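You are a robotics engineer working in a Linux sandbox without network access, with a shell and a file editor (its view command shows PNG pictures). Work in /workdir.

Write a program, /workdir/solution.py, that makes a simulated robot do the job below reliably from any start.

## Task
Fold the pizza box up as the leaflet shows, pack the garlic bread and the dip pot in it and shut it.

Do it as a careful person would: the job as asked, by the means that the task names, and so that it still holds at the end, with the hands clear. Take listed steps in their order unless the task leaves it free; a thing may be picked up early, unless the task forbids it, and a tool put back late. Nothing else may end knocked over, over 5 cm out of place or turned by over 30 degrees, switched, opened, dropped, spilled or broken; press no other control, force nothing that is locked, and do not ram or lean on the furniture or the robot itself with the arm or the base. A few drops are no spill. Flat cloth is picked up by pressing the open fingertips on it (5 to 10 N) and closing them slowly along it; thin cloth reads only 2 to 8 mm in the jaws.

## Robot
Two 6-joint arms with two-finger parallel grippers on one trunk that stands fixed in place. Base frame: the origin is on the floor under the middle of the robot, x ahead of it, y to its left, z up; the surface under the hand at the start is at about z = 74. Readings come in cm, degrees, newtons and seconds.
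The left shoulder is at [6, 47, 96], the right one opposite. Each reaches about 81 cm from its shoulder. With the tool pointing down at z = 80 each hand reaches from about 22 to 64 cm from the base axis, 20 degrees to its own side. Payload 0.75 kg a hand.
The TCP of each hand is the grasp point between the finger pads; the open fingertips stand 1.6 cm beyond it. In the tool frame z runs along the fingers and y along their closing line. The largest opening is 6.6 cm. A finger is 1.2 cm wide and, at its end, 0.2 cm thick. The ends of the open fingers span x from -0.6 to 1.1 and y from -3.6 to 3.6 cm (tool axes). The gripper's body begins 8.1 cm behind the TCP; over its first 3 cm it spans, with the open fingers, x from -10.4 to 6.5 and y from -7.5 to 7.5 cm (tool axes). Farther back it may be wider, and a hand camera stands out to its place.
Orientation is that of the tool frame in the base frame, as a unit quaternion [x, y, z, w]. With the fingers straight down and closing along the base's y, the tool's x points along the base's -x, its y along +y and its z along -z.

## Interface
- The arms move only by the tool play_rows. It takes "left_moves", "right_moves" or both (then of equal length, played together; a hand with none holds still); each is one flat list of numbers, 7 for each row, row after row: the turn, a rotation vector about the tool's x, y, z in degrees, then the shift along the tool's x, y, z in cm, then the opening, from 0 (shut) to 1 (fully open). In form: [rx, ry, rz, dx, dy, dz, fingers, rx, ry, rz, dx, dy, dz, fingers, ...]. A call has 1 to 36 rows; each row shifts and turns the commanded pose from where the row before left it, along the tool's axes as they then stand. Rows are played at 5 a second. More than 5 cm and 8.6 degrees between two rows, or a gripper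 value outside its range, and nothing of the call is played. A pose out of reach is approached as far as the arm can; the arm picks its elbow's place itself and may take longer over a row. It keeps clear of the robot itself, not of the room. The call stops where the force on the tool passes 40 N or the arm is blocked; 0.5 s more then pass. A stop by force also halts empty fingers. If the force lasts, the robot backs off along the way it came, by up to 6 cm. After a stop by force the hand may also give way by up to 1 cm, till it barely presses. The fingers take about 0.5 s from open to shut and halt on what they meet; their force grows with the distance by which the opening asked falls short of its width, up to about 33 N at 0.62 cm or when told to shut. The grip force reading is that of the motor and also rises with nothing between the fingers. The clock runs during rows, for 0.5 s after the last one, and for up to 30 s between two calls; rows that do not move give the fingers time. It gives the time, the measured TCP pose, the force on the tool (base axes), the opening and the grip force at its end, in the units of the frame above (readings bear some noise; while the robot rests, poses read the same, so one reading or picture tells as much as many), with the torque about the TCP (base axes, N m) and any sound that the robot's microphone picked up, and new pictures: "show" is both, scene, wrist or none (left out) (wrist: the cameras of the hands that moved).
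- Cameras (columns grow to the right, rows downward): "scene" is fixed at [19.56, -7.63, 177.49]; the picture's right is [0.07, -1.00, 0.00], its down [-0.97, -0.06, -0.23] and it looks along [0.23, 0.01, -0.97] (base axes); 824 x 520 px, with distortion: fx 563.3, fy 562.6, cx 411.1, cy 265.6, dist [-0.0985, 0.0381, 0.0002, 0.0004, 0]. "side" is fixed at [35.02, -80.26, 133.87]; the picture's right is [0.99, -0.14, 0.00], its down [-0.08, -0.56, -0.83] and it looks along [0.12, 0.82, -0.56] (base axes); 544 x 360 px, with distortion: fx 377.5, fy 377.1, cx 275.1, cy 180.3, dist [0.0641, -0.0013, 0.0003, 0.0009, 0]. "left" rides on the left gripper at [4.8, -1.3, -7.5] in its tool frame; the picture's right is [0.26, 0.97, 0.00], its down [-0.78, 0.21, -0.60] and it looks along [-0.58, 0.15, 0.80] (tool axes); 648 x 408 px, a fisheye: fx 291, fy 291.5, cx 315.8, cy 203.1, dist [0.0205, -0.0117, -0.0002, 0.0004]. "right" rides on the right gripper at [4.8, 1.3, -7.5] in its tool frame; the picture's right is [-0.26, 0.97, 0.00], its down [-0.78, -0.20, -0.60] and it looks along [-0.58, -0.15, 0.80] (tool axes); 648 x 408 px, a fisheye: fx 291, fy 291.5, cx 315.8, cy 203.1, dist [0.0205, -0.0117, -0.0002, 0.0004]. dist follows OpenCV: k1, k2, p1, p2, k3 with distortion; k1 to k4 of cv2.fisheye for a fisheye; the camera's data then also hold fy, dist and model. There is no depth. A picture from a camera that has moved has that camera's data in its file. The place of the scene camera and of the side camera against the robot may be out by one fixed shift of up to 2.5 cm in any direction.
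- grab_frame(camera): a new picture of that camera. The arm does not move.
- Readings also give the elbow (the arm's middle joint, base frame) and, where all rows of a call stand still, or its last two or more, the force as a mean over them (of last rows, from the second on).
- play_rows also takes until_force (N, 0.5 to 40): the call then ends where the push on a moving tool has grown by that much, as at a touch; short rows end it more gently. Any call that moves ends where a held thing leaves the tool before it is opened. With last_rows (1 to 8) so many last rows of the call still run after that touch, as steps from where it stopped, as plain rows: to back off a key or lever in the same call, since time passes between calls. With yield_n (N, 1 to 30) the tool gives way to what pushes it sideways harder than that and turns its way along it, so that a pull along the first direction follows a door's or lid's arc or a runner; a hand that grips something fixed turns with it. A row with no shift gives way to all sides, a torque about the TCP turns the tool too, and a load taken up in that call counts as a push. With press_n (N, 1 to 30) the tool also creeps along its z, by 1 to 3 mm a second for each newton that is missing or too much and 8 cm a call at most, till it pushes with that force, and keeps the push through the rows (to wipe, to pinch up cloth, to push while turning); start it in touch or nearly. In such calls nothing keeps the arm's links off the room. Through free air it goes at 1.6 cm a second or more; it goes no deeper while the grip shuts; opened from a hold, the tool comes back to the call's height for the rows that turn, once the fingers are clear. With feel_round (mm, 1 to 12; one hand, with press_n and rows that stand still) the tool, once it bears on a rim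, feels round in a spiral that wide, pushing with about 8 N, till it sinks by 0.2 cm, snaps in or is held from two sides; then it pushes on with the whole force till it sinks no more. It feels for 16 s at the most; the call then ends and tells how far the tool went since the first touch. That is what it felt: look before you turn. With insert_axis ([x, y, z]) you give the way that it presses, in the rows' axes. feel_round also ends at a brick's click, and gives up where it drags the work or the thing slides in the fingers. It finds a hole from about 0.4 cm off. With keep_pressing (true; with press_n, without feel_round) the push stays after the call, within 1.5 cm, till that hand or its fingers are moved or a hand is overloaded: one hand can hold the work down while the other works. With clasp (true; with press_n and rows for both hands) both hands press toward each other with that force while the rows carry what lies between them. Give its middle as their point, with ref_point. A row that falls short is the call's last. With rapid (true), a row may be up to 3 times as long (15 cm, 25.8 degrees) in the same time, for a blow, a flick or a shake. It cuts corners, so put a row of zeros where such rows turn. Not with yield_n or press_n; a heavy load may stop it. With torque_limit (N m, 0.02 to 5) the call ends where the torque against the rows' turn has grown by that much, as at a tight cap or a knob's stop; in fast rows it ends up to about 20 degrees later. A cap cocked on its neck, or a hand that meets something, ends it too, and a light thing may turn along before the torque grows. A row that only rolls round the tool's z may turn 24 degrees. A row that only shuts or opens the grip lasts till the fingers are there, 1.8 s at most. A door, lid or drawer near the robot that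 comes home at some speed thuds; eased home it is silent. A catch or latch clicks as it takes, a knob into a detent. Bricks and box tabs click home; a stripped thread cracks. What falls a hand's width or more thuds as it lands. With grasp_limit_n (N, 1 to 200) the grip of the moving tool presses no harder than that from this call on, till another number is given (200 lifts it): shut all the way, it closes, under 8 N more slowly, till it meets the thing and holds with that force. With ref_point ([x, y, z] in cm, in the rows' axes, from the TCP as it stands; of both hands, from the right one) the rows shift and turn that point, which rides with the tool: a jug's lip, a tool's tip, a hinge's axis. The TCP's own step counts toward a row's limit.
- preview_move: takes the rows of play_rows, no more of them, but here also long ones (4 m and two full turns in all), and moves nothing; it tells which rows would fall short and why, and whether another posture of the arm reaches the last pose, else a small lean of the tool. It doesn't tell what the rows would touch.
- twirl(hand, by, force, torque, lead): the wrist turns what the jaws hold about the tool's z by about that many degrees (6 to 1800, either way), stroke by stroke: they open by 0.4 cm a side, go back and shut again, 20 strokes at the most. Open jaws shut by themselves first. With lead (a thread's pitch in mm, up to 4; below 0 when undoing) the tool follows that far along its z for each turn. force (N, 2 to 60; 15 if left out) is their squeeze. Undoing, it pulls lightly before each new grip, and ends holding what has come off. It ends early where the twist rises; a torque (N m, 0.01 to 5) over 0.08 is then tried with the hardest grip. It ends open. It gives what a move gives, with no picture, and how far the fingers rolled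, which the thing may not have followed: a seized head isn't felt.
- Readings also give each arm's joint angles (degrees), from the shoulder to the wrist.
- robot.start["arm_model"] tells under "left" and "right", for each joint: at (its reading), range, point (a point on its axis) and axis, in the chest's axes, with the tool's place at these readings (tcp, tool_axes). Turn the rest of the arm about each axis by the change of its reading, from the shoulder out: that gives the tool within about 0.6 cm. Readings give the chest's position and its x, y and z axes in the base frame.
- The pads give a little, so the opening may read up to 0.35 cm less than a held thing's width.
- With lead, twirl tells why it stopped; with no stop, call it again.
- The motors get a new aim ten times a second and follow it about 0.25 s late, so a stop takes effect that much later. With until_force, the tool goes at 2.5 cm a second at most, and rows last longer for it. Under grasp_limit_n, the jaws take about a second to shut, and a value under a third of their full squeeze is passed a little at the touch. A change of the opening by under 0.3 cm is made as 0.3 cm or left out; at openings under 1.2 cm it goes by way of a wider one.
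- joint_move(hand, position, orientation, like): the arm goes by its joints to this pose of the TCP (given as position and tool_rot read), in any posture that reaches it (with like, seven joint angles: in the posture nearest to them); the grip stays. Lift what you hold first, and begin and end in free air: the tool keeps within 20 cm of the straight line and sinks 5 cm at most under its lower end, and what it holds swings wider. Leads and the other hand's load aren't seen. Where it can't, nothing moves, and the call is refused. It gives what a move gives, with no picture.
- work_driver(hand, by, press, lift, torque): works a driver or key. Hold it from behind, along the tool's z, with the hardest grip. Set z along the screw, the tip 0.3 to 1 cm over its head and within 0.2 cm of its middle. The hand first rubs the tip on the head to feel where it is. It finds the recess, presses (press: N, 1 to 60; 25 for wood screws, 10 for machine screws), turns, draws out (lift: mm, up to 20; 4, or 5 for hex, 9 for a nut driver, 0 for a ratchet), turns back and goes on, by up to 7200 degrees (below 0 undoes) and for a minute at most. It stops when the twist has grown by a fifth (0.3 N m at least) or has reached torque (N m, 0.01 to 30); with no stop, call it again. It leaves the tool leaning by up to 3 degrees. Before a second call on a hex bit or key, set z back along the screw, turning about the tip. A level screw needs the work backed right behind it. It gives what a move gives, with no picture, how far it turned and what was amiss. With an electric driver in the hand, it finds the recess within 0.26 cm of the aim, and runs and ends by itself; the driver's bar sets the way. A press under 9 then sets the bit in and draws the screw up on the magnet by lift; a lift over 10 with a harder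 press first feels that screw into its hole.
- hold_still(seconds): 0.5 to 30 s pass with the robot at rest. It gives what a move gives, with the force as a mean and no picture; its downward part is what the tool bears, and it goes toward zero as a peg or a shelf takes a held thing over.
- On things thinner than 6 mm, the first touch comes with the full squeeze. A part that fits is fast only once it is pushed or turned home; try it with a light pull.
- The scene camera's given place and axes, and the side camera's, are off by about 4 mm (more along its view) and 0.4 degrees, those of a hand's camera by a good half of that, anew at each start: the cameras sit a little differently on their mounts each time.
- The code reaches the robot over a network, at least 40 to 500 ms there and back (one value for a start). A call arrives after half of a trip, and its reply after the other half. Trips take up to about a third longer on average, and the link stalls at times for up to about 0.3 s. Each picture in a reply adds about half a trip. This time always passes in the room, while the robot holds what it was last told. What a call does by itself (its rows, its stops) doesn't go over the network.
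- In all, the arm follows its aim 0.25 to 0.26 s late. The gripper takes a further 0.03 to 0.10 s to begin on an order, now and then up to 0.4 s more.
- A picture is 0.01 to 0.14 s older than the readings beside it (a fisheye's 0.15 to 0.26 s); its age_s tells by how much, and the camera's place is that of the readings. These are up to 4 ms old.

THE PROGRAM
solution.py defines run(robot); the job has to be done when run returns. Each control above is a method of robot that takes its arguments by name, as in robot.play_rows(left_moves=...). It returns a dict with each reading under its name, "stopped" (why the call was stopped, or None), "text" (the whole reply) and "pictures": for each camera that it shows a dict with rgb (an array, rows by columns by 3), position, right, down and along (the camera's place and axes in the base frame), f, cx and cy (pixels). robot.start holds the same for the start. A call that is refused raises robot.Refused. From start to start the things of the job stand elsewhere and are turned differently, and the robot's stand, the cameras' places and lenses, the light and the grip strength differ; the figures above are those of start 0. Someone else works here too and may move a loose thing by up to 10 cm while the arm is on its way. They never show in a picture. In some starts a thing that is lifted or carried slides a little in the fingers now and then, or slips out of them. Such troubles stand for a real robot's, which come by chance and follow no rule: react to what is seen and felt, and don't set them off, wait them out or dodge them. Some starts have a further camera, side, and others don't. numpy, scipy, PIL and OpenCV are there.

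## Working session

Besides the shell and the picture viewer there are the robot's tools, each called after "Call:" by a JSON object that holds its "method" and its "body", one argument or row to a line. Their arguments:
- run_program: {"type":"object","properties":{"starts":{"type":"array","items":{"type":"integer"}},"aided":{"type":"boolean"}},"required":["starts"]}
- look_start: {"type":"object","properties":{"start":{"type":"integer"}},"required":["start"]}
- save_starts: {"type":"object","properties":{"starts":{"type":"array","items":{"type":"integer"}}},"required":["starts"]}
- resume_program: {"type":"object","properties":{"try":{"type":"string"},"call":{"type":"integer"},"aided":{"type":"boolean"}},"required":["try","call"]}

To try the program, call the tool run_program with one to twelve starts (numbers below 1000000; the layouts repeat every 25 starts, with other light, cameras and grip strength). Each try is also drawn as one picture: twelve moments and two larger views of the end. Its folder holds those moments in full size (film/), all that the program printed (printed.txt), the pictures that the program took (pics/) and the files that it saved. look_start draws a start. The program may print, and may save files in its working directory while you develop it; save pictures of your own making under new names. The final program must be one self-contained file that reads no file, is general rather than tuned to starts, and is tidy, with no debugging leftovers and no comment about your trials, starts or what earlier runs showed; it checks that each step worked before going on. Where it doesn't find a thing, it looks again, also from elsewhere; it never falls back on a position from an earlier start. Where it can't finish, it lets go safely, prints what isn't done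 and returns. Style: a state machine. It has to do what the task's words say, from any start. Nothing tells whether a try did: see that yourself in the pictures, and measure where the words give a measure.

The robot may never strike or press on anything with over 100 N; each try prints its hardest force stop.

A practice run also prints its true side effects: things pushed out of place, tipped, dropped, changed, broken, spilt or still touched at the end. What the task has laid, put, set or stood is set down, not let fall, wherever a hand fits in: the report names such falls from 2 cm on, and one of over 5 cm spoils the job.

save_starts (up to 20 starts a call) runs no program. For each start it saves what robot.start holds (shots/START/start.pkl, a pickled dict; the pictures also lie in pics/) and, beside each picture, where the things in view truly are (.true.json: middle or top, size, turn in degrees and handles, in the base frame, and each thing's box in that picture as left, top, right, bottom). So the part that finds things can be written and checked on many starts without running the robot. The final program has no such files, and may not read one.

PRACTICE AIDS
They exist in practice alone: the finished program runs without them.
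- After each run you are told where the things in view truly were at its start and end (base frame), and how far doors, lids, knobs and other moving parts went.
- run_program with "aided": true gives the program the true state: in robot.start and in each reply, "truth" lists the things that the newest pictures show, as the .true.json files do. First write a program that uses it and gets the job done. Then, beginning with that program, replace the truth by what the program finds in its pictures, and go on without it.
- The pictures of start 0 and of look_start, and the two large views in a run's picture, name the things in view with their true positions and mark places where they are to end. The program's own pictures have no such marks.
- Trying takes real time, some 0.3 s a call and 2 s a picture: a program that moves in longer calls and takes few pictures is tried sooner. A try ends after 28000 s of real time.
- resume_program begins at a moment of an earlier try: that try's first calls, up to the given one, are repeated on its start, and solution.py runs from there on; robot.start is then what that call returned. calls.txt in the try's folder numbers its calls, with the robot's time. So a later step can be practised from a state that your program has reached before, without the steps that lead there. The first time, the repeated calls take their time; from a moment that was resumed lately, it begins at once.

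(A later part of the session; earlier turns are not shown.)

```bash
cd /workdir && ls && wc -l src/*.py dev/*.py
```

```text
__pycache__
common.py
dev
dry.py
fit9.pkl
ld.py
m1.png
mk.sh
o1.py
o10.py
o11.py
o12.py
o13.py
o2.py
o3.py
o4.py
o5.py
o6.py
o7.py
o8.py
o9.py
off.py
offl.py
pics
runs
sh.sh
shots
sim
solution.py
src
src_old
src_old2
start0
vis.py
    72 src/a_geom.py
   277 src/b_arm.py
   237 src/c_see.py
    71 src/d_box.py
    62 src/e_eyes.py
   224 src/f_act.py
   524 src/g_job.py
    26 dev/a3.py
    37 dev/a4.py
    33 dev/a5.py
   117 dev/aid.py
    11 dev/al.py
    26 dev/clear.py
     8 dev/e1.py
    19 dev/e2.py
    29 dev/e3.py
    23 dev/e4.py
    22 dev/e5.py
    17 dev/e6.py
    57 dev/f0.py
    66 dev/f1.py
    56 dev/fit0.py
    51 dev/g0.py
    60 dev/g1.py
    51 dev/g2.py
    45 dev/g3.py
    42 dev/g4.py
    40 dev/h0.py
    24 dev/h1.py
   124 dev/lib.py
    10 dev/r.py
    32 dev/t0.py
    56 dev/tools.py
    21 dev/x1.py
    21 dev/x10.py
    18 dev/x11.py
    11 dev/x12.py
    22 dev/x13.py
    17 dev/x14.py
    14 dev/x15.py
    12 dev/x16.py
    25 dev/x17.py
     8 dev/x18.py
    19 dev/x2.py
    21 dev/x3.py
    17 dev/x4.py
    27 dev/x5.py
    26 dev/x6.py
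    14 dev/x7.py
    14 dev/x8.py
    22 dev/x9.py
    29 dev/y1.py
    22 dev/y2.py
    27 dev/y3.py
    22 dev/y4.py
    24 dev/y5.py
    44 dev/y6.py
    50 dev/y7.py
    21 dev/y8.py
    30 dev/y9.py
  3147 total
```

```bash
cd /workdir && cat src/a_geom.py src/b_arm.py
```

```text
"""Folds the pizza box, packs the garlic bread and the dip pot in it and shuts it.

Lengths are in cm, angles in degrees, forces in N.
"""
import collections
import itertools
import re

import cv2
import numpy as np
from scipy.ndimage import map_coordinates
from scipy.optimize import least_squares
from scipy.spatial.transform import Rotation

X, Y, Z = np.eye(3)
HANDS = ("left", "right")
TABLE = 74.0
OPENING = 6.6
TIP = np.array([0.36, 0.0, 1.69])    # middle of the fingers' ends, in tool axes


class Failed(Exception):
    """A step could not be done."""


# ---------------------------------------------------------------- geometry

def unit(v):
    v = np.asarray(v, float)
    return v / np.linalg.norm(v)


def cross(a, b):
    return np.array([a[1] * b[2] - a[2] * b[1], a[2] * b[0] - a[0] * b[2], a[0] * b[1] - a[1] * b[0]])


def turn(vector):
    """Rotation matrix of a rotation vector."""
    return cv2.Rodrigues(np.radians(np.asarray(vector, float)))[0]


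def turn_vector(matrix):
    return np.degrees(Rotation.from_matrix(matrix).as_rotvec())


def sin(angle):
    return np.sin(np.radians(angle))


def cos(angle):
    return np.cos(np.radians(angle))


def tan(angle):
    return np.tan(np.radians(angle))


def tool_axes(z, x):
    """Tool orientation with the fingers along z and the hand camera towards x."""
    z = unit(z)
    x = unit(x - np.dot(x, z) * z)
    return np.stack([x, cross(z, x), z], 1)


def leaning(angle, way, x):
    """Fingers down, with the gripper's body leaning the given way."""
    return tool_axes(-Z - tan(angle) * unit(way), x)


DOWN = tool_axes(-Z, -X)


# ---------------------------------------------------------------- arms

JOINTS = [0, 1, 3, 4, 5, 6]                                   # the entries of a joint reading that move
STIFFNESS = np.radians([165.0, 180.0, 380.0, 42.0, 110.0, 20.0])   # N m per degree
FRICTION = np.array([0.15, 0.43, 0.40, 0.20, 0.30, 0.24])     # lag of an unloaded joint
FRICTION_PER_LOAD = np.array([0.0, 0.09, 0.0, 0.0, 0.0, 0.0])
SAG_PER_LOAD = np.array([0.0, -0.18, -0.11, -1.0, -0.4, 0.0])


class Kinematics:
    def __init__(self, model, chest):
        self.zero = np.array(model["at"])[JOINTS]
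        self.points = np.array(model["point"])[JOINTS] + chest
        self.axes = np.array([unit(model["axis"][j]) for j in JOINTS])
        self.limits = np.array(model["range"])[JOINTS]
        self.tcp = np.array(model["tcp"]) + chest
        self.tool = Rotation.from_matrix(np.array(model["tool_axes"]).T).as_matrix()
        self.upright = self.chain(np.zeros(6))

    def chain(self, q):
        """TCP, tool axes, and a point and the axis of each joint."""
        R, t, points, axes = np.eye(3), np.zeros(3), [], []
        for axis, point, change in zip(self.axes, self.points, q - self.zero):
            points.append(R @ point + t)
            axes.append(R @ axis)
            S = turn(axis * change)
            t, R = t + R @ (point - S @ point), R @ S
        return R @ self.tcp + t, R @ self.tool, np.array(points), np.array(axes)

    def pose(self, q):
        return self.chain(q)[:2]

    def posture(self, p, R):
        """Joint angles for a TCP pose with the elbow up and the wrist bent down, and the arm's stretch."""
        tcp, _, points, axes = self.upright
        upper, lower = points[2] - points[1], points[4] - points[2]
        a, b = np.linalg.norm(upper), np.linalg.norm(lower)
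        wrist = p - np.linalg.norm(tcp - points[4]) * R[:, 2] - points[1]
        stretch, crook = np.linalg.norm(wrist), np.arctan2(upper[0], upper[2])
        bend = np.arccos(np.clip((stretch ** 2 - a * a - b * b) / (2 * a * b), -1, 1))
        rise = np.arccos(wrist[2] / stretch) - np.arctan2(b * np.sin(bend), a + b * np.cos(bend))
        yaw, shoulder, elbow = np.degrees([np.arctan2(wrist[1], wrist[0]), rise - crook, bend + crook])
        S = (turn(Z * yaw) @ turn(Y * (shoulder + elbow))).T @ R
        hand = np.degrees([np.arctan2(S[1, 2], S[0, 2]), np.arccos(np.clip(S[2, 2], -1, 1)), np.arctan2(S[2, 1], -S[2, 0])])
        return np.r_[yaw, shoulder, elbow, hand] * np.sign(axes.sum(1)), stretch

    def solve(self, p, R):
        """Exact joint angles for a TCP pose, or None."""
        q, _ = self.posture(p, R)
        for _ in range(12):
            at, S, points, axes = self.chain(q)
            error = np.r_[p - at, 20 * np.radians(turn_vector(R @ S.T))]
            if np.linalg.norm(error) < 0.003:
                inside = np.all((q > self.limits[:, 0] + 1) & (q < self.limits[:, 1] - 1))
                return q if inside else None
            J = np.c_[np.cross(axes, at - points), 20 * axes].T
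            step = np.degrees(np.linalg.solve(J.T @ J + 0.05 * np.eye(6), J.T @ error))
            q = q + step * min(1.0, 15 / np.abs(step).max())
        return None

    def torques(self, q, force):
        """Joint torques of the arm's own weight, and those that give a force at the fingertips."""
        p, R, points, axes = self.chain(q)
        masses = (((points[1] + points[2]) / 2, 7.8, 2), ((points[2] + points[4]) / 2, 6.9, 3), (p - 11 * R[:, 2], 8.8, 6))
        weight = np.zeros(6)
        for place, newtons, carried in masses:
            weight[:carried] -= newtons * np.cross(axes, place - points)[:carried, 2] / 100
        return weight, np.cross(axes, p + R @ TIP - points) @ force / 100


class Pose:
    """A goal of a hand: where the middle of the fingertips is, the tool axes, the opening and the push."""

    def __init__(self, tip, R, width, force=(0, 0, 0)):
        self.tip, self.R, self.width, self.force = np.asarray(tip, float), R, width, np.asarray(force, float)

    def but(self, by=(0, 0, 0), **changes):
        fields = dict(tip=self.tip + by, R=self.R, width=self.width, force=self.force)
        return Pose(**{**fields, **changes})

    def towards(self, other, t):
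        R = self.R @ turn(t * turn_vector(self.R.T @ other.R))
        return Pose(self.tip + t * (other.tip - self.tip), R, self.width + t * (other.width - self.width),
                    self.force + t * (other.force - self.force))


class Arm:
    """One arm: takes true fingertip poses and makes up for joint offsets, sag and friction."""

    def __init__(self, name, start):
        self.name = name
        self.side = 1 if name == "left" else -1
        self.kin = Kinematics(start["arm_model"][name], np.array(start["chest position"]))
        self.shoulder = self.kin.upright[2][1]
        self.offset = np.zeros(6)        # true joint angles less their readings
        self.trim = np.zeros((2, 6))     # learnt extra lag, running backwards and forwards
        self.way = np.ones(6)
        self.read(start)
        self.rest()

    def read(self, reply):
        self.q = np.array(reply[self.name + "_joint angles"])[JOINTS]
        self.width = reply[self.name + "_gripper_width"]
        self.reading = (np.array(reply[self.name + "_position"]),
                        Rotation.from_quat(reply[self.name + "_tool_rot"]).as_matrix())

    def rest(self):
        """Take the present place as goal and command."""
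        self.command, self.aim, self.sent, self.goal = self.reading, self.q, self.q, self.now()

    def now(self):
        p, R = self.kin.pose(self.q + self.offset)
        return Pose(p + R @ TIP, R, self.width)

    def posture(self, pose):
        return self.kin.posture(pose.tip - pose.R @ TIP, pose.R)

    def joints_for(self, pose):
        q = self.kin.solve(pose.tip - pose.R @ TIP, pose.R)
        return None if q is None else q - self.offset

    def across(self, start, end):
        """Waypoints on a straight line, with the tool turning the way its joints allow."""
        first, last = self.posture(start)[0], self.posture(end)[0]
        n = 1 + int(np.abs(last - first).max() / 30)
        return [start.towards(end, i / n).but(R=self.kin.pose(first + i / n * (last - first))[1]) for i in range(1, n)] + [end]

    def lag(self, q, way, force):
        """How far the command must lead the joints."""
        weight, push = self.kin.torques(q, force)
        friction = (FRICTION + FRICTION_PER_LOAD * np.abs(weight)) * way + (self.trim[1] - self.trim[0]) * way / 2
        return friction + SAG_PER_LOAD * weight + self.trim.mean(0) + push / STIFFNESS

    def strained(self, q, force):
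        """Joint angles with the little that a push moves them on."""
        return q + 0.25 * self.kin.torques(q, force)[1] / STIFFNESS

    def path(self, waypoints, step, swing):
        poses, last = [], self.goal
        for goal in waypoints:
            size = max(np.linalg.norm(goal.tip - last.tip) / step, np.linalg.norm(turn_vector(last.R.T @ goal.R)) / swing)
            n = max(1, int(np.ceil(size - 1e-6)))
            poses += [last.towards(goal, (i + 1) / n) for i in range(n)]
            last = goal
        return poses

    def plan(self, poses):
        """For each pose: itself, its joint angles, the joints' directions and the angles to ask for."""
        rows, q, way, turned_at = [], self.aim, self.way, self.strained(self.aim, self.goal.force)
        for pose in poses:
            before, q = q, self.joints_for(pose)
            if q is None or np.abs(q - before).max() > 60:
                raise Failed(f"the {self.name} hand does not reach {np.round(pose.tip, 1)}")
            at = self.strained(q, pose.force)
            way = np.where((at - turned_at) * way < -0.08, -way, way)
            turned_at = np.where((at - turned_at) * way > 0, at, turned_at)
            rows.append((pose, q, way, q + self.lag(q, way, pose.force)))
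        return rows

    def learn(self, before):
        """After a move through free air: note how far each joint that moved has lagged."""
        moved = (self.q - before) * self.way > 0.25
        surprise = np.clip(self.sent - self.q - self.lag(self.aim, self.way, np.zeros(3)), -0.8, 0.8)
        gain = np.array([0.5, 0.8, 0.7, 0.4, 0.4, 0.4])
        for row, sign in enumerate((-1, 1)):
            self.trim[row] += moved * gain * surprise * np.where(self.way == sign, 1.0, 0.3)


class Rig:
    """Both arms and the cameras."""

    def __init__(self, robot):
        self.robot = robot
        self.arms = {name: Arm(name, robot.start) for name in HANDS}
        self.cameras = list(robot.start["pictures"])
        self.heard = ""

    def take(self, reply):
        for arm in self.arms.values():
            arm.read(reply)
        self.heard += reply["text"]
        return reply

    def jump(self, arm, pose):
        """Go by the joints; this also tells the exact commanded pose."""
        p = pose.tip - pose.R @ TIP
        self.take(self.robot.joint_move(hand=arm.name, position=p.tolist(),
                                        orientation=Rotation.from_matrix(pose.R).as_quat().tolist()))
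        arm.rest()
        arm.command, arm.goal.width = (p, pose.R), arm.width

    def move(self, paths, step=3.5, swing=7.5, free=False, carrying=False, **options):
        """Play the waypoints of one or both arms together. False if the robot stopped on the way."""
        plans = {arm: arm.plan(arm.path(way, step, swing)) for arm, way in paths.items()}
        return self.play(plans, free, options, carrying)

    @staticmethod
    def rows(plans):
        """The plans as rows within the robot's limits; each with its step of the plan and the commanded pose."""
        rows, commands = [], {arm: arm.command for arm in plans}
        for i in range(max(len(plan) for plan in plans.values())):
            steps = {arm: plan[min(i, len(plan) - 1)] for arm, plan in plans.items()}
            ends = {arm: arm.kin.pose(step[3]) for arm, step in steps.items()}
            shifts = {arm: ends[arm][0] - commands[arm][0] for arm in plans}
            turns = {arm: turn_vector(commands[arm][1].T @ ends[arm][1]) for arm in plans}
            parts = 1 + int(max(max(np.linalg.norm(shifts[a]) / 4.9, np.linalg.norm(turns[a]) / 8.5) for a in plans))
            for _ in range(parts):
                row = {}
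                for arm, step in steps.items():
                    p, R = commands[arm]
                    opening = min(1.0, max(0.0, step[0].width / OPENING))
                    commands[arm] = (p + shifts[arm] / parts, R @ turn(turns[arm] / parts))
                    row[arm] = ([*(turns[arm] / parts), *(R.T @ shifts[arm] / parts), opening], step, commands[arm])
                rows.append(row)
        return rows

    def play(self, plans, free, options, carrying=False):
        """Card that slips in the jaws stops the robot too; unless something is carried, the move then goes on."""
        before, rows = {arm: arm.q for arm in plans}, self.rows(plans)
        while rows:
            chunk = rows[:36]
            moves = {arm.name + "_moves": [float(v) for row in chunk for v in row[arm][0]] for arm in chunk[0]}
            reply = self.take(self.robot.play_rows(**moves, **options))
            if "out of reach" in reply["text"]:
                self.relax()
                raise Failed("a pose is out of reach")
            stop = reply["stopped"] and re.search(r"row (\d+)", reply["stopped"])
            done = min(int(stop.group(1)), len(chunk)) if stop else len(chunk)
            for arm, (_, step, command) in chunk[done - 1].items():
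                (arm.goal, arm.aim, arm.way, arm.sent), arm.command = step, command
            rows = rows[done:]
            if reply["stopped"]:
                if carrying or "left the tool" not in reply["stopped"]:
                    self.relax()
                    return False
                for arm in self.arms.values():
                    arm.command = arm.reading
                rows = self.rows({arm: [(arm.goal, arm.aim, arm.way, arm.sent)] + [row[arm][1] for row in rows if arm in row]
                                  for arm in self.arms.values()})
        if free:
            for arm in plans:
                arm.learn(before[arm])
        return True

    def relax(self):
        """After a stop both arms are commanded to where they are."""
        for arm in self.arms.values():
            width = arm.goal.width
            arm.rest()
            arm.goal.width = width

    def settle(self, *arms, within=0.12):
        """In free air: correct what is left of the error."""
        for _ in range(3):
            plans = {}
            for arm in arms:
                if np.linalg.norm(arm.now().tip - arm.goal.tip) > within:
                    error = arm.aim - arm.q
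                    way = np.where(np.abs(error) > 0.11, np.sign(error), arm.way)
                    sent = np.where(way == arm.way, arm.sent + error * (error * way > 0.06), arm.aim + arm.lag(arm.aim, way, np.zeros(3)))
                    plans[arm] = [(arm.goal, arm.aim, way, sent)]
            if not plans:
                break
            self.play(plans, True, {})

    def press(self, arm, force):
        """Push from where the tool touches. Friction is only partly made up for: it counts toward the force stop."""
        way = 0.6 * np.sign(arm.kin.torques(arm.q, force)[1])
        goal = arm.now().but(force=force, width=arm.goal.width)
        rows = [(goal, arm.q, np.sign(way), arm.q + arm.lag(arm.q, way * k, force * k)) for k in (0.6, 1.0)]
        return self.play({arm: rows}, False, {})

    def picture(self, camera):
        picture = self.robot.grab_frame(camera=camera)["pictures"][camera]
        return View(camera, picture, self.arms.get(camera))
```

```bash
cd /workdir && cat src/c_see.py src/d_box.py src/e_eyes.py
```

```text
# ---------------------------------------------------------------- cameras

class Camera:
    def __init__(self, data, position, axes):
        self.data, self.position, self.axes = data, position, axes

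    def moved(self, shift, rotation):
        return Camera(self.data, self.position + shift, turn(rotation) @ self.axes)

    def project(self, points):
        """Pixels of points; those behind the camera land far outside the picture."""
        local = (points - self.position) @ self.axes
        x, y, z = local[..., 0], local[..., 1], local[..., 2]
        k = self.data["dist"]
        if self.data["model"] == "fisheye":
            r = np.hypot(x, y) + 1e-9
            t = np.minimum(np.arctan2(r, z), 1.6)
            s = t * t
            scale = t * (1 + s * (k[0] + s * (k[1] + s * (k[2] + s * k[3])))) / r
            a, b = x * scale, y * scale
        else:
            x, y = np.clip(x / np.maximum(z, 1e-3), -1.4, 1.4), np.clip(y / np.maximum(z, 1e-3), -1.4, 1.4)
            s = x * x + y * y
            scale = 1 + s * (k[0] + s * (k[1] + s * k[4]))
            a = x * scale + 2 * k[2] * x * y + k[3] * (s + 2 * x * x)
            b = y * scale + k[2] * (s + 2 * y * y) + 2 * k[3] * x * y
        return np.stack([self.data["f"] * a + self.data["cx"], self.data["fy"] * b + self.data["cy"]], -1)

    def normals(self, points, tangents, outwards):
        """Pixels of points on edges, and the edges' outward normals in the picture."""
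        at = self.project(points)
        t = self.project(points + 0.05 * tangents) - at
        n = np.c_[t[:, 1], -t[:, 0]] / (np.linalg.norm(t, axis=1)[:, None] + 1e-9)
        return at, n * np.where(((self.project(points + 0.05 * outwards) - at) * n).sum(1) < 0, -1, 1)[:, None]


def sample(image, pixels, outside=0.0):
    return map_coordinates(image, [pixels[..., 1], pixels[..., 0]], order=1, cval=outside)


def peaks(response, offsets):
    """Place and height of the highest point of each row, and whether it lies inside the row."""
    i, j = np.arange(len(response)), response.argmax(1)
    k = np.clip(j, 1, response.shape[1] - 2)
    a, b, c = response[i, k - 1], response[i, k], response[i, k + 1]
    fine = np.clip(0.5 * (a - c) / (a - 2 * b + c - 1e-9), -0.5, 0.5)
    return offsets[k] + fine * (offsets[1] - offsets[0]), b, j == k


class View:
    """A picture with the pose that the robot gives for it."""

    def __init__(self, name, picture, arm):
        self.name, self.arm, self.rgb = name, arm, picture["rgb"]
        data = {key: picture[key] for key in ("f", "fy", "cx", "cy", "dist", "model")}
        axes = np.stack([picture["right"], picture["down"], picture["along"]], 1)
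        self.given = Camera(data, np.array(picture["position"], float), Rotation.from_matrix(axes).as_matrix())
        if arm:
            self.q, self.width = arm.q, arm.width
            p, R = arm.kin.pose(arm.q)
            self.mount = Camera(data, (self.given.position - p) @ R, R.T @ self.given.axes)
        self.smooth = cv2.GaussianBlur(self.rgb.astype(np.float32), (0, 0), 0.8)
        self.balance(np.ones(3))

    def balance(self, grey):
        """Brightness and brownness of each pixel, given the colour of something grey."""
        self.colour = self.smooth * (grey.mean() / grey).astype(np.float32)
        self.light = self.colour.sum(2)
        self.brown = (self.colour[..., 0] - self.colour[..., 2]) / (self.light + 20)

    def camera(self, error):
        """The true camera; error is its shift and turn, followed for a hand camera by the joint offsets."""
        if not self.arm:
            return self.given.moved(error[:3], error[3:6])
        p, R = self.arm.kin.pose(self.q + error[6:])
        mount = self.mount.moved(error[:3], error[3:6])
        return Camera(mount.data, p + R @ mount.position, R @ mount.axes)

    def table_colour(self, camera, centre):
        """Median colour of the bare table round a place."""
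        x, y = np.meshgrid(np.arange(-10, 22, 1.0), np.arange(-45, 45, 1.0))
        pixels = camera.project(np.stack([centre[0] + x, centre[1] + y, np.full(x.shape, TABLE)], -1).reshape(-1, 3))
        colours = np.stack([sample(self.smooth[..., c], pixels) for c in range(3)], 1)
        light = colours.sum(1)
        if np.count_nonzero(light > 30) < 100:
            return np.ones(3)
        colours = colours[light > 0.55 * np.percentile(light[light > 30], 80)]
        warmth = (colours[:, 0] - colours[:, 2]) / colours.sum(1)
        return np.median(colours[warmth < np.percentile(warmth, 10) + 0.04], 0)


# ---------------------------------------------------------------- the flat blank and calibration

CARD = 0.3
HALF_OUTLINE = [(0, -19.97), (3.3, -19.97), (3.4, -20.27), (6.9, -20.27), (7.0, -19.97), (8.65, -19.97), (8.8, -15.3),
                (9.4, -15.35), (13.0, -15.35), (13.85, -13.5), (14.04, -9.3), (14.04, 9.3), (13.85, 13.1), (13.0, 14.95),
                (9.4, 14.95), (9.0, 15.2), (10.9, 16.3), (12.84, 19.7), (12.84, 30.65), (8.8, 32.25), (8.75, 32.87),
                (8.14, 32.87), (7.24, 37.02), (0, 37.02)]
OUTLINE = np.array(HALF_OUTLINE + [(-u, v) for u, v in HALF_OUTLINE[::-1]], float)


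def edge_points(polygon, spacing):
    """Points along the longer edges of an anticlockwise polygon, with their outward normals."""
    points, normals = [], []
    for a, b in zip(polygon, np.roll(polygon, -1, 0)):
        length = np.linalg.norm(b - a)
        if length > 1.5:
            d = (b - a) / length
            for s in np.arange(0.4, length - 0.39, spacing):
                points.append([*(a + s * d), 0])
                normals.append([d[1], -d[0], 0])
    return np.array(points), np.array(normals)


OUTLINE_POINTS, OUTLINE_NORMALS = edge_points(OUTLINE, 0.6)


def on_table(place, points):
    """Points of the blank in the base frame; place is its x, y and turn."""
    return points @ turn(Z * place[2]).T + [place[0], place[1], TABLE]


def table_map(view, camera, layer, cell, height=TABLE + CARD):
    """A layer of a picture laid on the table top. Rows run along x from 0, columns along y from -80."""
    x, y = np.meshgrid(np.arange(0, 90, cell), np.arange(-80, 80, cell), indexing="ij")
    pixels = camera.project(np.stack([x, y, np.full(x.shape, height)], -1)).astype(np.float32)
    return cv2.remap(layer, pixels[..., 0], pixels[..., 1], cv2.INTER_LINEAR)


def match_blank(view, camera, turns, near=None):
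    """Where the blank's shape fits the brown of a picture best: its place and the fit."""
    cell, half = 0.5, 84
    lit = view.light > 0.4 * np.percentile(view.light, 75)
    evidence = table_map(view, camera, (np.clip((view.brown - 0.1) / 0.06, -1, 1) * lit).astype(np.float32), cell)
    evidence = np.pad(evidence, half)
    if near is not None:
        i, j = int(near[0] / cell), int((near[1] + 80) / cell)
        corner = np.maximum([i - 10, j - 10], 0)
        evidence = evidence[corner[0]:i + 11 + 2 * half, corner[1]:j + 11 + 2 * half]
    else:
        corner = np.zeros(2)
    best = (-np.inf, None)
    for angle in turns:
        shape = np.zeros((2 * half + 1, 2 * half + 1), np.uint8)
        corners = OUTLINE @ turn(Z * angle)[:2, :2].T / cell + half
        cv2.fillPoly(shape, [np.round(corners[:, ::-1] * 16).astype(np.int32)], 1, shift=4)
        pattern = 2.0 * shape.astype(np.float32) - cv2.dilate(shape, np.ones((11, 11), np.uint8))
        _, score, _, (j, i) = cv2.minMaxLoc(cv2.matchTemplate(evidence, pattern, cv2.TM_CCORR))
        if score / np.abs(pattern).sum() > best[0]:
            best = (score / np.abs(pattern).sum(), np.array([(i + corner[0]) * cell, (j + corner[1]) * cell - 80, angle]))
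    return best[1], best[0]


def outline_edges(view, camera, place, reach):
    """Points of the blank's outline, with the pixels and normals of the edges found near them."""
    points, outwards = on_table(place, OUTLINE_POINTS), OUTLINE_NORMALS @ turn(Z * place[2]).T
    lift = np.outer(((camera.position - points) * outwards).sum(1) < 0, Z) * CARD
    at, n = camera.normals(points + lift, np.cross(Z, outwards), outwards)
    offsets = np.arange(-reach - 4, reach + 4.01, 0.5)
    line = at[:, None] + offsets[None, :, None] * n[:, None]
    brown, light = sample(view.brown, line), sample(view.light, line)
    response = brown[:, 5:-11] - brown[:, 11:-5]
    response[(light[:, 16:] < 0.55 * light[:, :-16]) | (brown[:, :-16] < 0.09)] = 0
    offset, height, inside = peaks(response, offsets[8:-8])
    good = inside & (height > 0.05)
    return (OUTLINE_POINTS + lift)[good], (at + offset[:, None] * n)[good], n[good]


def edge_misfit(camera, points, pixels, normals):
    return ((camera.project(points) - pixels) * normals).sum(1)


def finger_outline(width):
    """Points, tangents and outward directions of the edges near the fingertips, in tool axes."""
    rows = []
    for s in (1, -1):
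        for t in np.linspace(0.3, 2.0, 6):
            rows.append(([0.1 + 0.3 * t, s * width / 2, TIP[2]], X, Z))
            rows.append(([-0.16 - 0.2 * t, s * width / 2, 1.6 - t], [-0.2, 0, -1], -X))
            rows.append(([0.88 + 0.21 * t, s * (width / 2 + 0.15 + 0.41 * t), 1.6 - t], [0.21, s * 0.41, -1], X))
    return [np.array(column, float) for column in zip(*rows)]


def finger_edges(view, error, reach):
    points, tangents, outwards = finger_outline(view.width)
    at, n = view.mount.moved(error[:3], error[3:6]).normals(points, tangents, outwards)
    offsets = np.arange(-reach - 1, reach + 1.01, 0.25)
    light = sample(view.light, at[:, None] + offsets[None, :, None] * n[:, None])
    offset, height, good = peaks(light[:, 8:] - light[:, :-8], offsets[4:-4])
    good &= height > 25
    return points[good], (at + offset[:, None] * n)[good], n[good]


def align_view(view, camera, place):
    """The outline's edges in one view, found by shifting and turning that view's camera alone."""
    seen, _ = match_blank(view, camera, place[2] + np.arange(-9, 9.1, 1.5), near=place)
    x = np.zeros(6)
    for reach in (16, 10, 6, 3):
        points, pixels, normals = outline_edges(view, camera.moved(x[:3], x[3:]), seen, reach)
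        world = on_table(seen, points)
        x = least_squares(lambda x: np.r_[edge_misfit(camera.moved(x[:3], x[3:]), world, pixels, normals), x[:3], x[3:] / 3],
                          x, loss="cauchy", f_scale=max(0.7, reach / 6), max_nfev=15).x
    return points, pixels, normals


SPREAD = {"hand": np.r_[[0.25] * 3, [0.25] * 3, 0.6, 0.4, 0.4, 1.5, 0.8, 3.0], "fixed": np.r_[[1.5] * 3, [0.4] * 3]}


def calibrate(views, place):
    """Find the blank's place and each camera's errors together, from views of the flat blank.

    Returns the place, the errors by camera and the share of the edges that fit."""
    spread = {v.name: SPREAD["hand" if v.arm else "fixed"] for v in views}
    ends = np.cumsum([3] + [len(s) for s in spread.values()])
    slots = {name: slice(a, b) for name, a, b in zip(spread, ends, ends[1:])}
    x = np.r_[place, np.zeros(ends[-1] - 3)]
    for reach in (None, 6, 3, 3):
        if reach:
            edges = [outline_edges(v, v.camera(x[slots[v.name]]), x[:3], reach) for v in views]
        else:
            edges = [align_view(v, v.camera(x[slots[v.name]]), place) for v in views]
        fingers = [(v, finger_edges(v, x[slots[v.name]], reach or 14)) for v in views if v.arm and v.width > 6]

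        def misfit(x):
            parts = [edge_misfit(v.camera(x[slots[v.name]]), on_table(x[:3], e[0]), *e[1:]) for v, e in zip(views, edges)]
            parts += [edge_misfit(v.mount.moved(*x[slots[v.name]][:6].reshape(2, 3)), *e) for v, e in fingers]
            return np.concatenate(parts)

        def cost(x):
            e, scale = misfit(x), 1.0 if reach else 3.0
            soft = np.sign(e) * scale * np.sqrt(np.log1p((e / scale) ** 2))
            return np.r_[soft / 3, x[3:] / np.concatenate(list(spread.values()))]

        x = least_squares(cost, x, max_nfev=12).x
    return x[:3], {name: x[slot] for name, slot in slots.items()}, np.mean(np.abs(misfit(x)) < 1.2)


# ---------------------------------------------------------------- the box

def both(half):
    return half + [(-u, v) for u, v in half[::-1]]


# Panel: its parent, a point of its crease, the way from the crease to its free edge, and its outline.
# All lie in the flat blank: u runs across it, away from the robot, and v from the base towards the lid.
PANELS = {
    "base": (None, None, None, both([(9.17, -9.65), (9.17, 9.65)])),
    "front": ("base", (0, -9.65), (0, -1), both([(9.17, -14.55), (9.17, -9.65)])),
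    "top": ("front", (0, -14.55), (0, -1), both([(8.8, -15.24), (8.8, -14.55)])),
    "inner": ("top", (0, -15.24), (0, -1), both([(8.65, -19.97), (8.8, -15.24)])),
    "back": ("base", (0, 9.65), (0, 1), both([(9.17, 9.65), (9.17, 14.55)])),
    "lid": ("back", (0, 14.55), (0, 1), both([(8.75, 14.55), (8.75, 32.87)])),
    "flap": ("lid", (0, 32.87), (0, 1), both([(8.14, 32.87), (7.24, 37.02)])),
}
SIDES = {"near": -1, "far": 1}
for _name, _s in SIDES.items():
    for _part, _parent, _crease, _way, _outline in (
            ("side", "base", (9.17, 0), (1, 0), [(9.17, -9.32), (14.04, -9.32), (14.04, 9.32), (9.17, 9.32)]),
            ("front ear", _name + " side", (11.7, -9.32), (0, -1),
             [(9.4, -15.35), (13.0, -15.35), (13.85, -13.5), (14.04, -9.32), (9.4, -9.32)]),
            ("back ear", _name + " side", (11.7, 9.32), (0, 1),
             [(9.4, 9.32), (14.04, 9.32), (13.85, 13.1), (13.0, 14.95), (9.4, 14.95)]),
            ("wing", "lid", (8.7, 24), (1, 0), [(8.7, 15.1), (10.9, 16.3), (12.84, 19.7), (12.84, 30.65), (8.7, 32.25)])):
        PANELS[f"{_name} {_part}"] = (_parent, (_s * _crease[0], _crease[1]), (_s * _way[0], _way[1]),
                                      [(_s * u, v) for u, v in _outline[::_s]])
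CREASES = [name for name in PANELS if name != "base"]


class Box:
    """Where the box lies and how far each crease is folded."""

    def __init__(self, place, angles=None):
        self.place = np.array(place, float)
        self.angles = {name: 0.0 for name in CREASES} | (angles or {})
        self.origin = np.array([place[0], place[1], TABLE])
        self.V = turn(Z * place[2]) @ Y
        self.U = cross(self.V, Z) * np.sign(self.V[1])
        self.axes = np.stack([self.U, self.V, Z], 1)
        self.frames = {"base": (self.axes, self.origin + CARD / 2 * Z)}

    def but(self, **angles):
        return Box(self.place, self.angles | {name.replace("_", " "): a for name, a in angles.items()})

    def at(self, u, v, height=0.0):
        return self.origin + self.axes @ [u, v, height]

    def local(self, points):
        return (points - self.origin) @ self.axes

    def frame(self, panel):
        """Axes and origin that carry a panel's flat coordinates to where it is now."""
        if panel not in self.frames:
            parent, crease, way, _ = PANELS[panel]
            R, t = self.frame(parent)
            S, p = turn(cross([*way, 0], Z) * self.angles[panel]), np.array([*crease, 0])
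            self.frames[panel] = (R @ S, t + R @ (p - S @ p))
        return self.frames[panel]

    def on(self, panel, points):
        R, t = self.frame(panel)
        return np.asarray(points, float) @ R.T + t

    def corners(self, panel):
        return self.on(panel, [(u, v, 0) for u, v in PANELS[panel][3]])

    def height(self):
        return max(self.corners(panel)[:, 2].max() for panel in PANELS) - TABLE

# ---------------------------------------------------------------- seeing

SIZES = {"garlic bread": (14.0, 5.4, 2.4), "dip pot": (5.2, 5.2, 2.2)}
# Where the left hand looks at the flat blank from: fingertips (y from the blank's middle), the tool's z and x.
LOOKOUTS = (((36, 20, 26), (0, -0.1, -1), (-1, -0.2, 0)), ((34, 16, 16), (0, -0.6, -1), (-1, 0.5, 0)),
            ((32, 17, 20), (0.1, -0.7, -1), (-0.2, 1, 0)), ((42, 22, 14), (0.2, -0.3, -1), (0.6, 1, 0)),
            ((30, 24, 22), (0.4, -0.2, -1), (-1, 1, 0)))


class Thing:
    """The bread or the pot: the middle of its underside and the way its length lies."""

    def __init__(self, name, centre, angle):
        self.name, self.centre, self.angle = name, np.asarray(centre, float), angle
        self.length, self.width, self.height = SIZES[name]
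        self.along, self.across, _ = turn(Z * angle).T

    def ends(self):
        return [turn(Z * a) @ self.along for a in range(0, 360, 180 if self.length > self.width else 30)]

    def outline(self):
        a = np.arange(7.5, 360, 15)[:, None]
        return self.centre + self.along * (cos(a) * self.width + np.sign(cos(a)) * (self.length - self.width)) / 2 + self.across * sin(a) * self.width / 2

    def distance(self, other):
        swing = np.linalg.norm(cross(self.along, other.along)) * (self.length - self.width) / 2
        return np.linalg.norm(self.centre - other.centre) + swing


class Eyes:
    """Keeps track of the box, the bread and the pot."""

    def __init__(self, rig):
        self.rig, self.box, self.errors, self.doubt = rig, None, {}, np.zeros(3)

    def survey(self):
        """Find the flat blank, and calibrate the cameras and the arms on it."""
        views = [self.rig.picture(name) for name in self.rig.cameras if name not in HANDS]
        for view in views:
            view.balance(view.table_colour(view.given, (42, 0)))
        place, _ = match_blank(views[0], views[0].given, np.r_[-60:61:3, 120:241:3])
        middle = on_table(place, 8 * Y)[1]
        for tip, z, x in LOOKOUTS:
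            paths = {}
            for arm in self.rig.arms.values():
                mirror = np.array([1, arm.side, 1])
                paths[arm] = [Pose(mirror * tip + [0, middle, TABLE], tool_axes(mirror * z, mirror * x), OPENING)]
            self.rig.move(paths, free=True)
            for name in HANDS:
                views.append(self.rig.picture(name))
                views[-1].balance(views[-1].table_colour(views[-1].given, place))
        place, self.errors, share = calibrate(views, place)
        for name, arm in self.rig.arms.items():
            arm.offset = self.errors[name][6:]
            arm.goal = arm.now()
        self.box = Box(place)
        return share

    def expect(self, place, doubt=0.0):
        """The box has been moved to about this place."""
        self.box, self.doubt = Box(place, self.box.angles), np.zeros(3) + doubt
```

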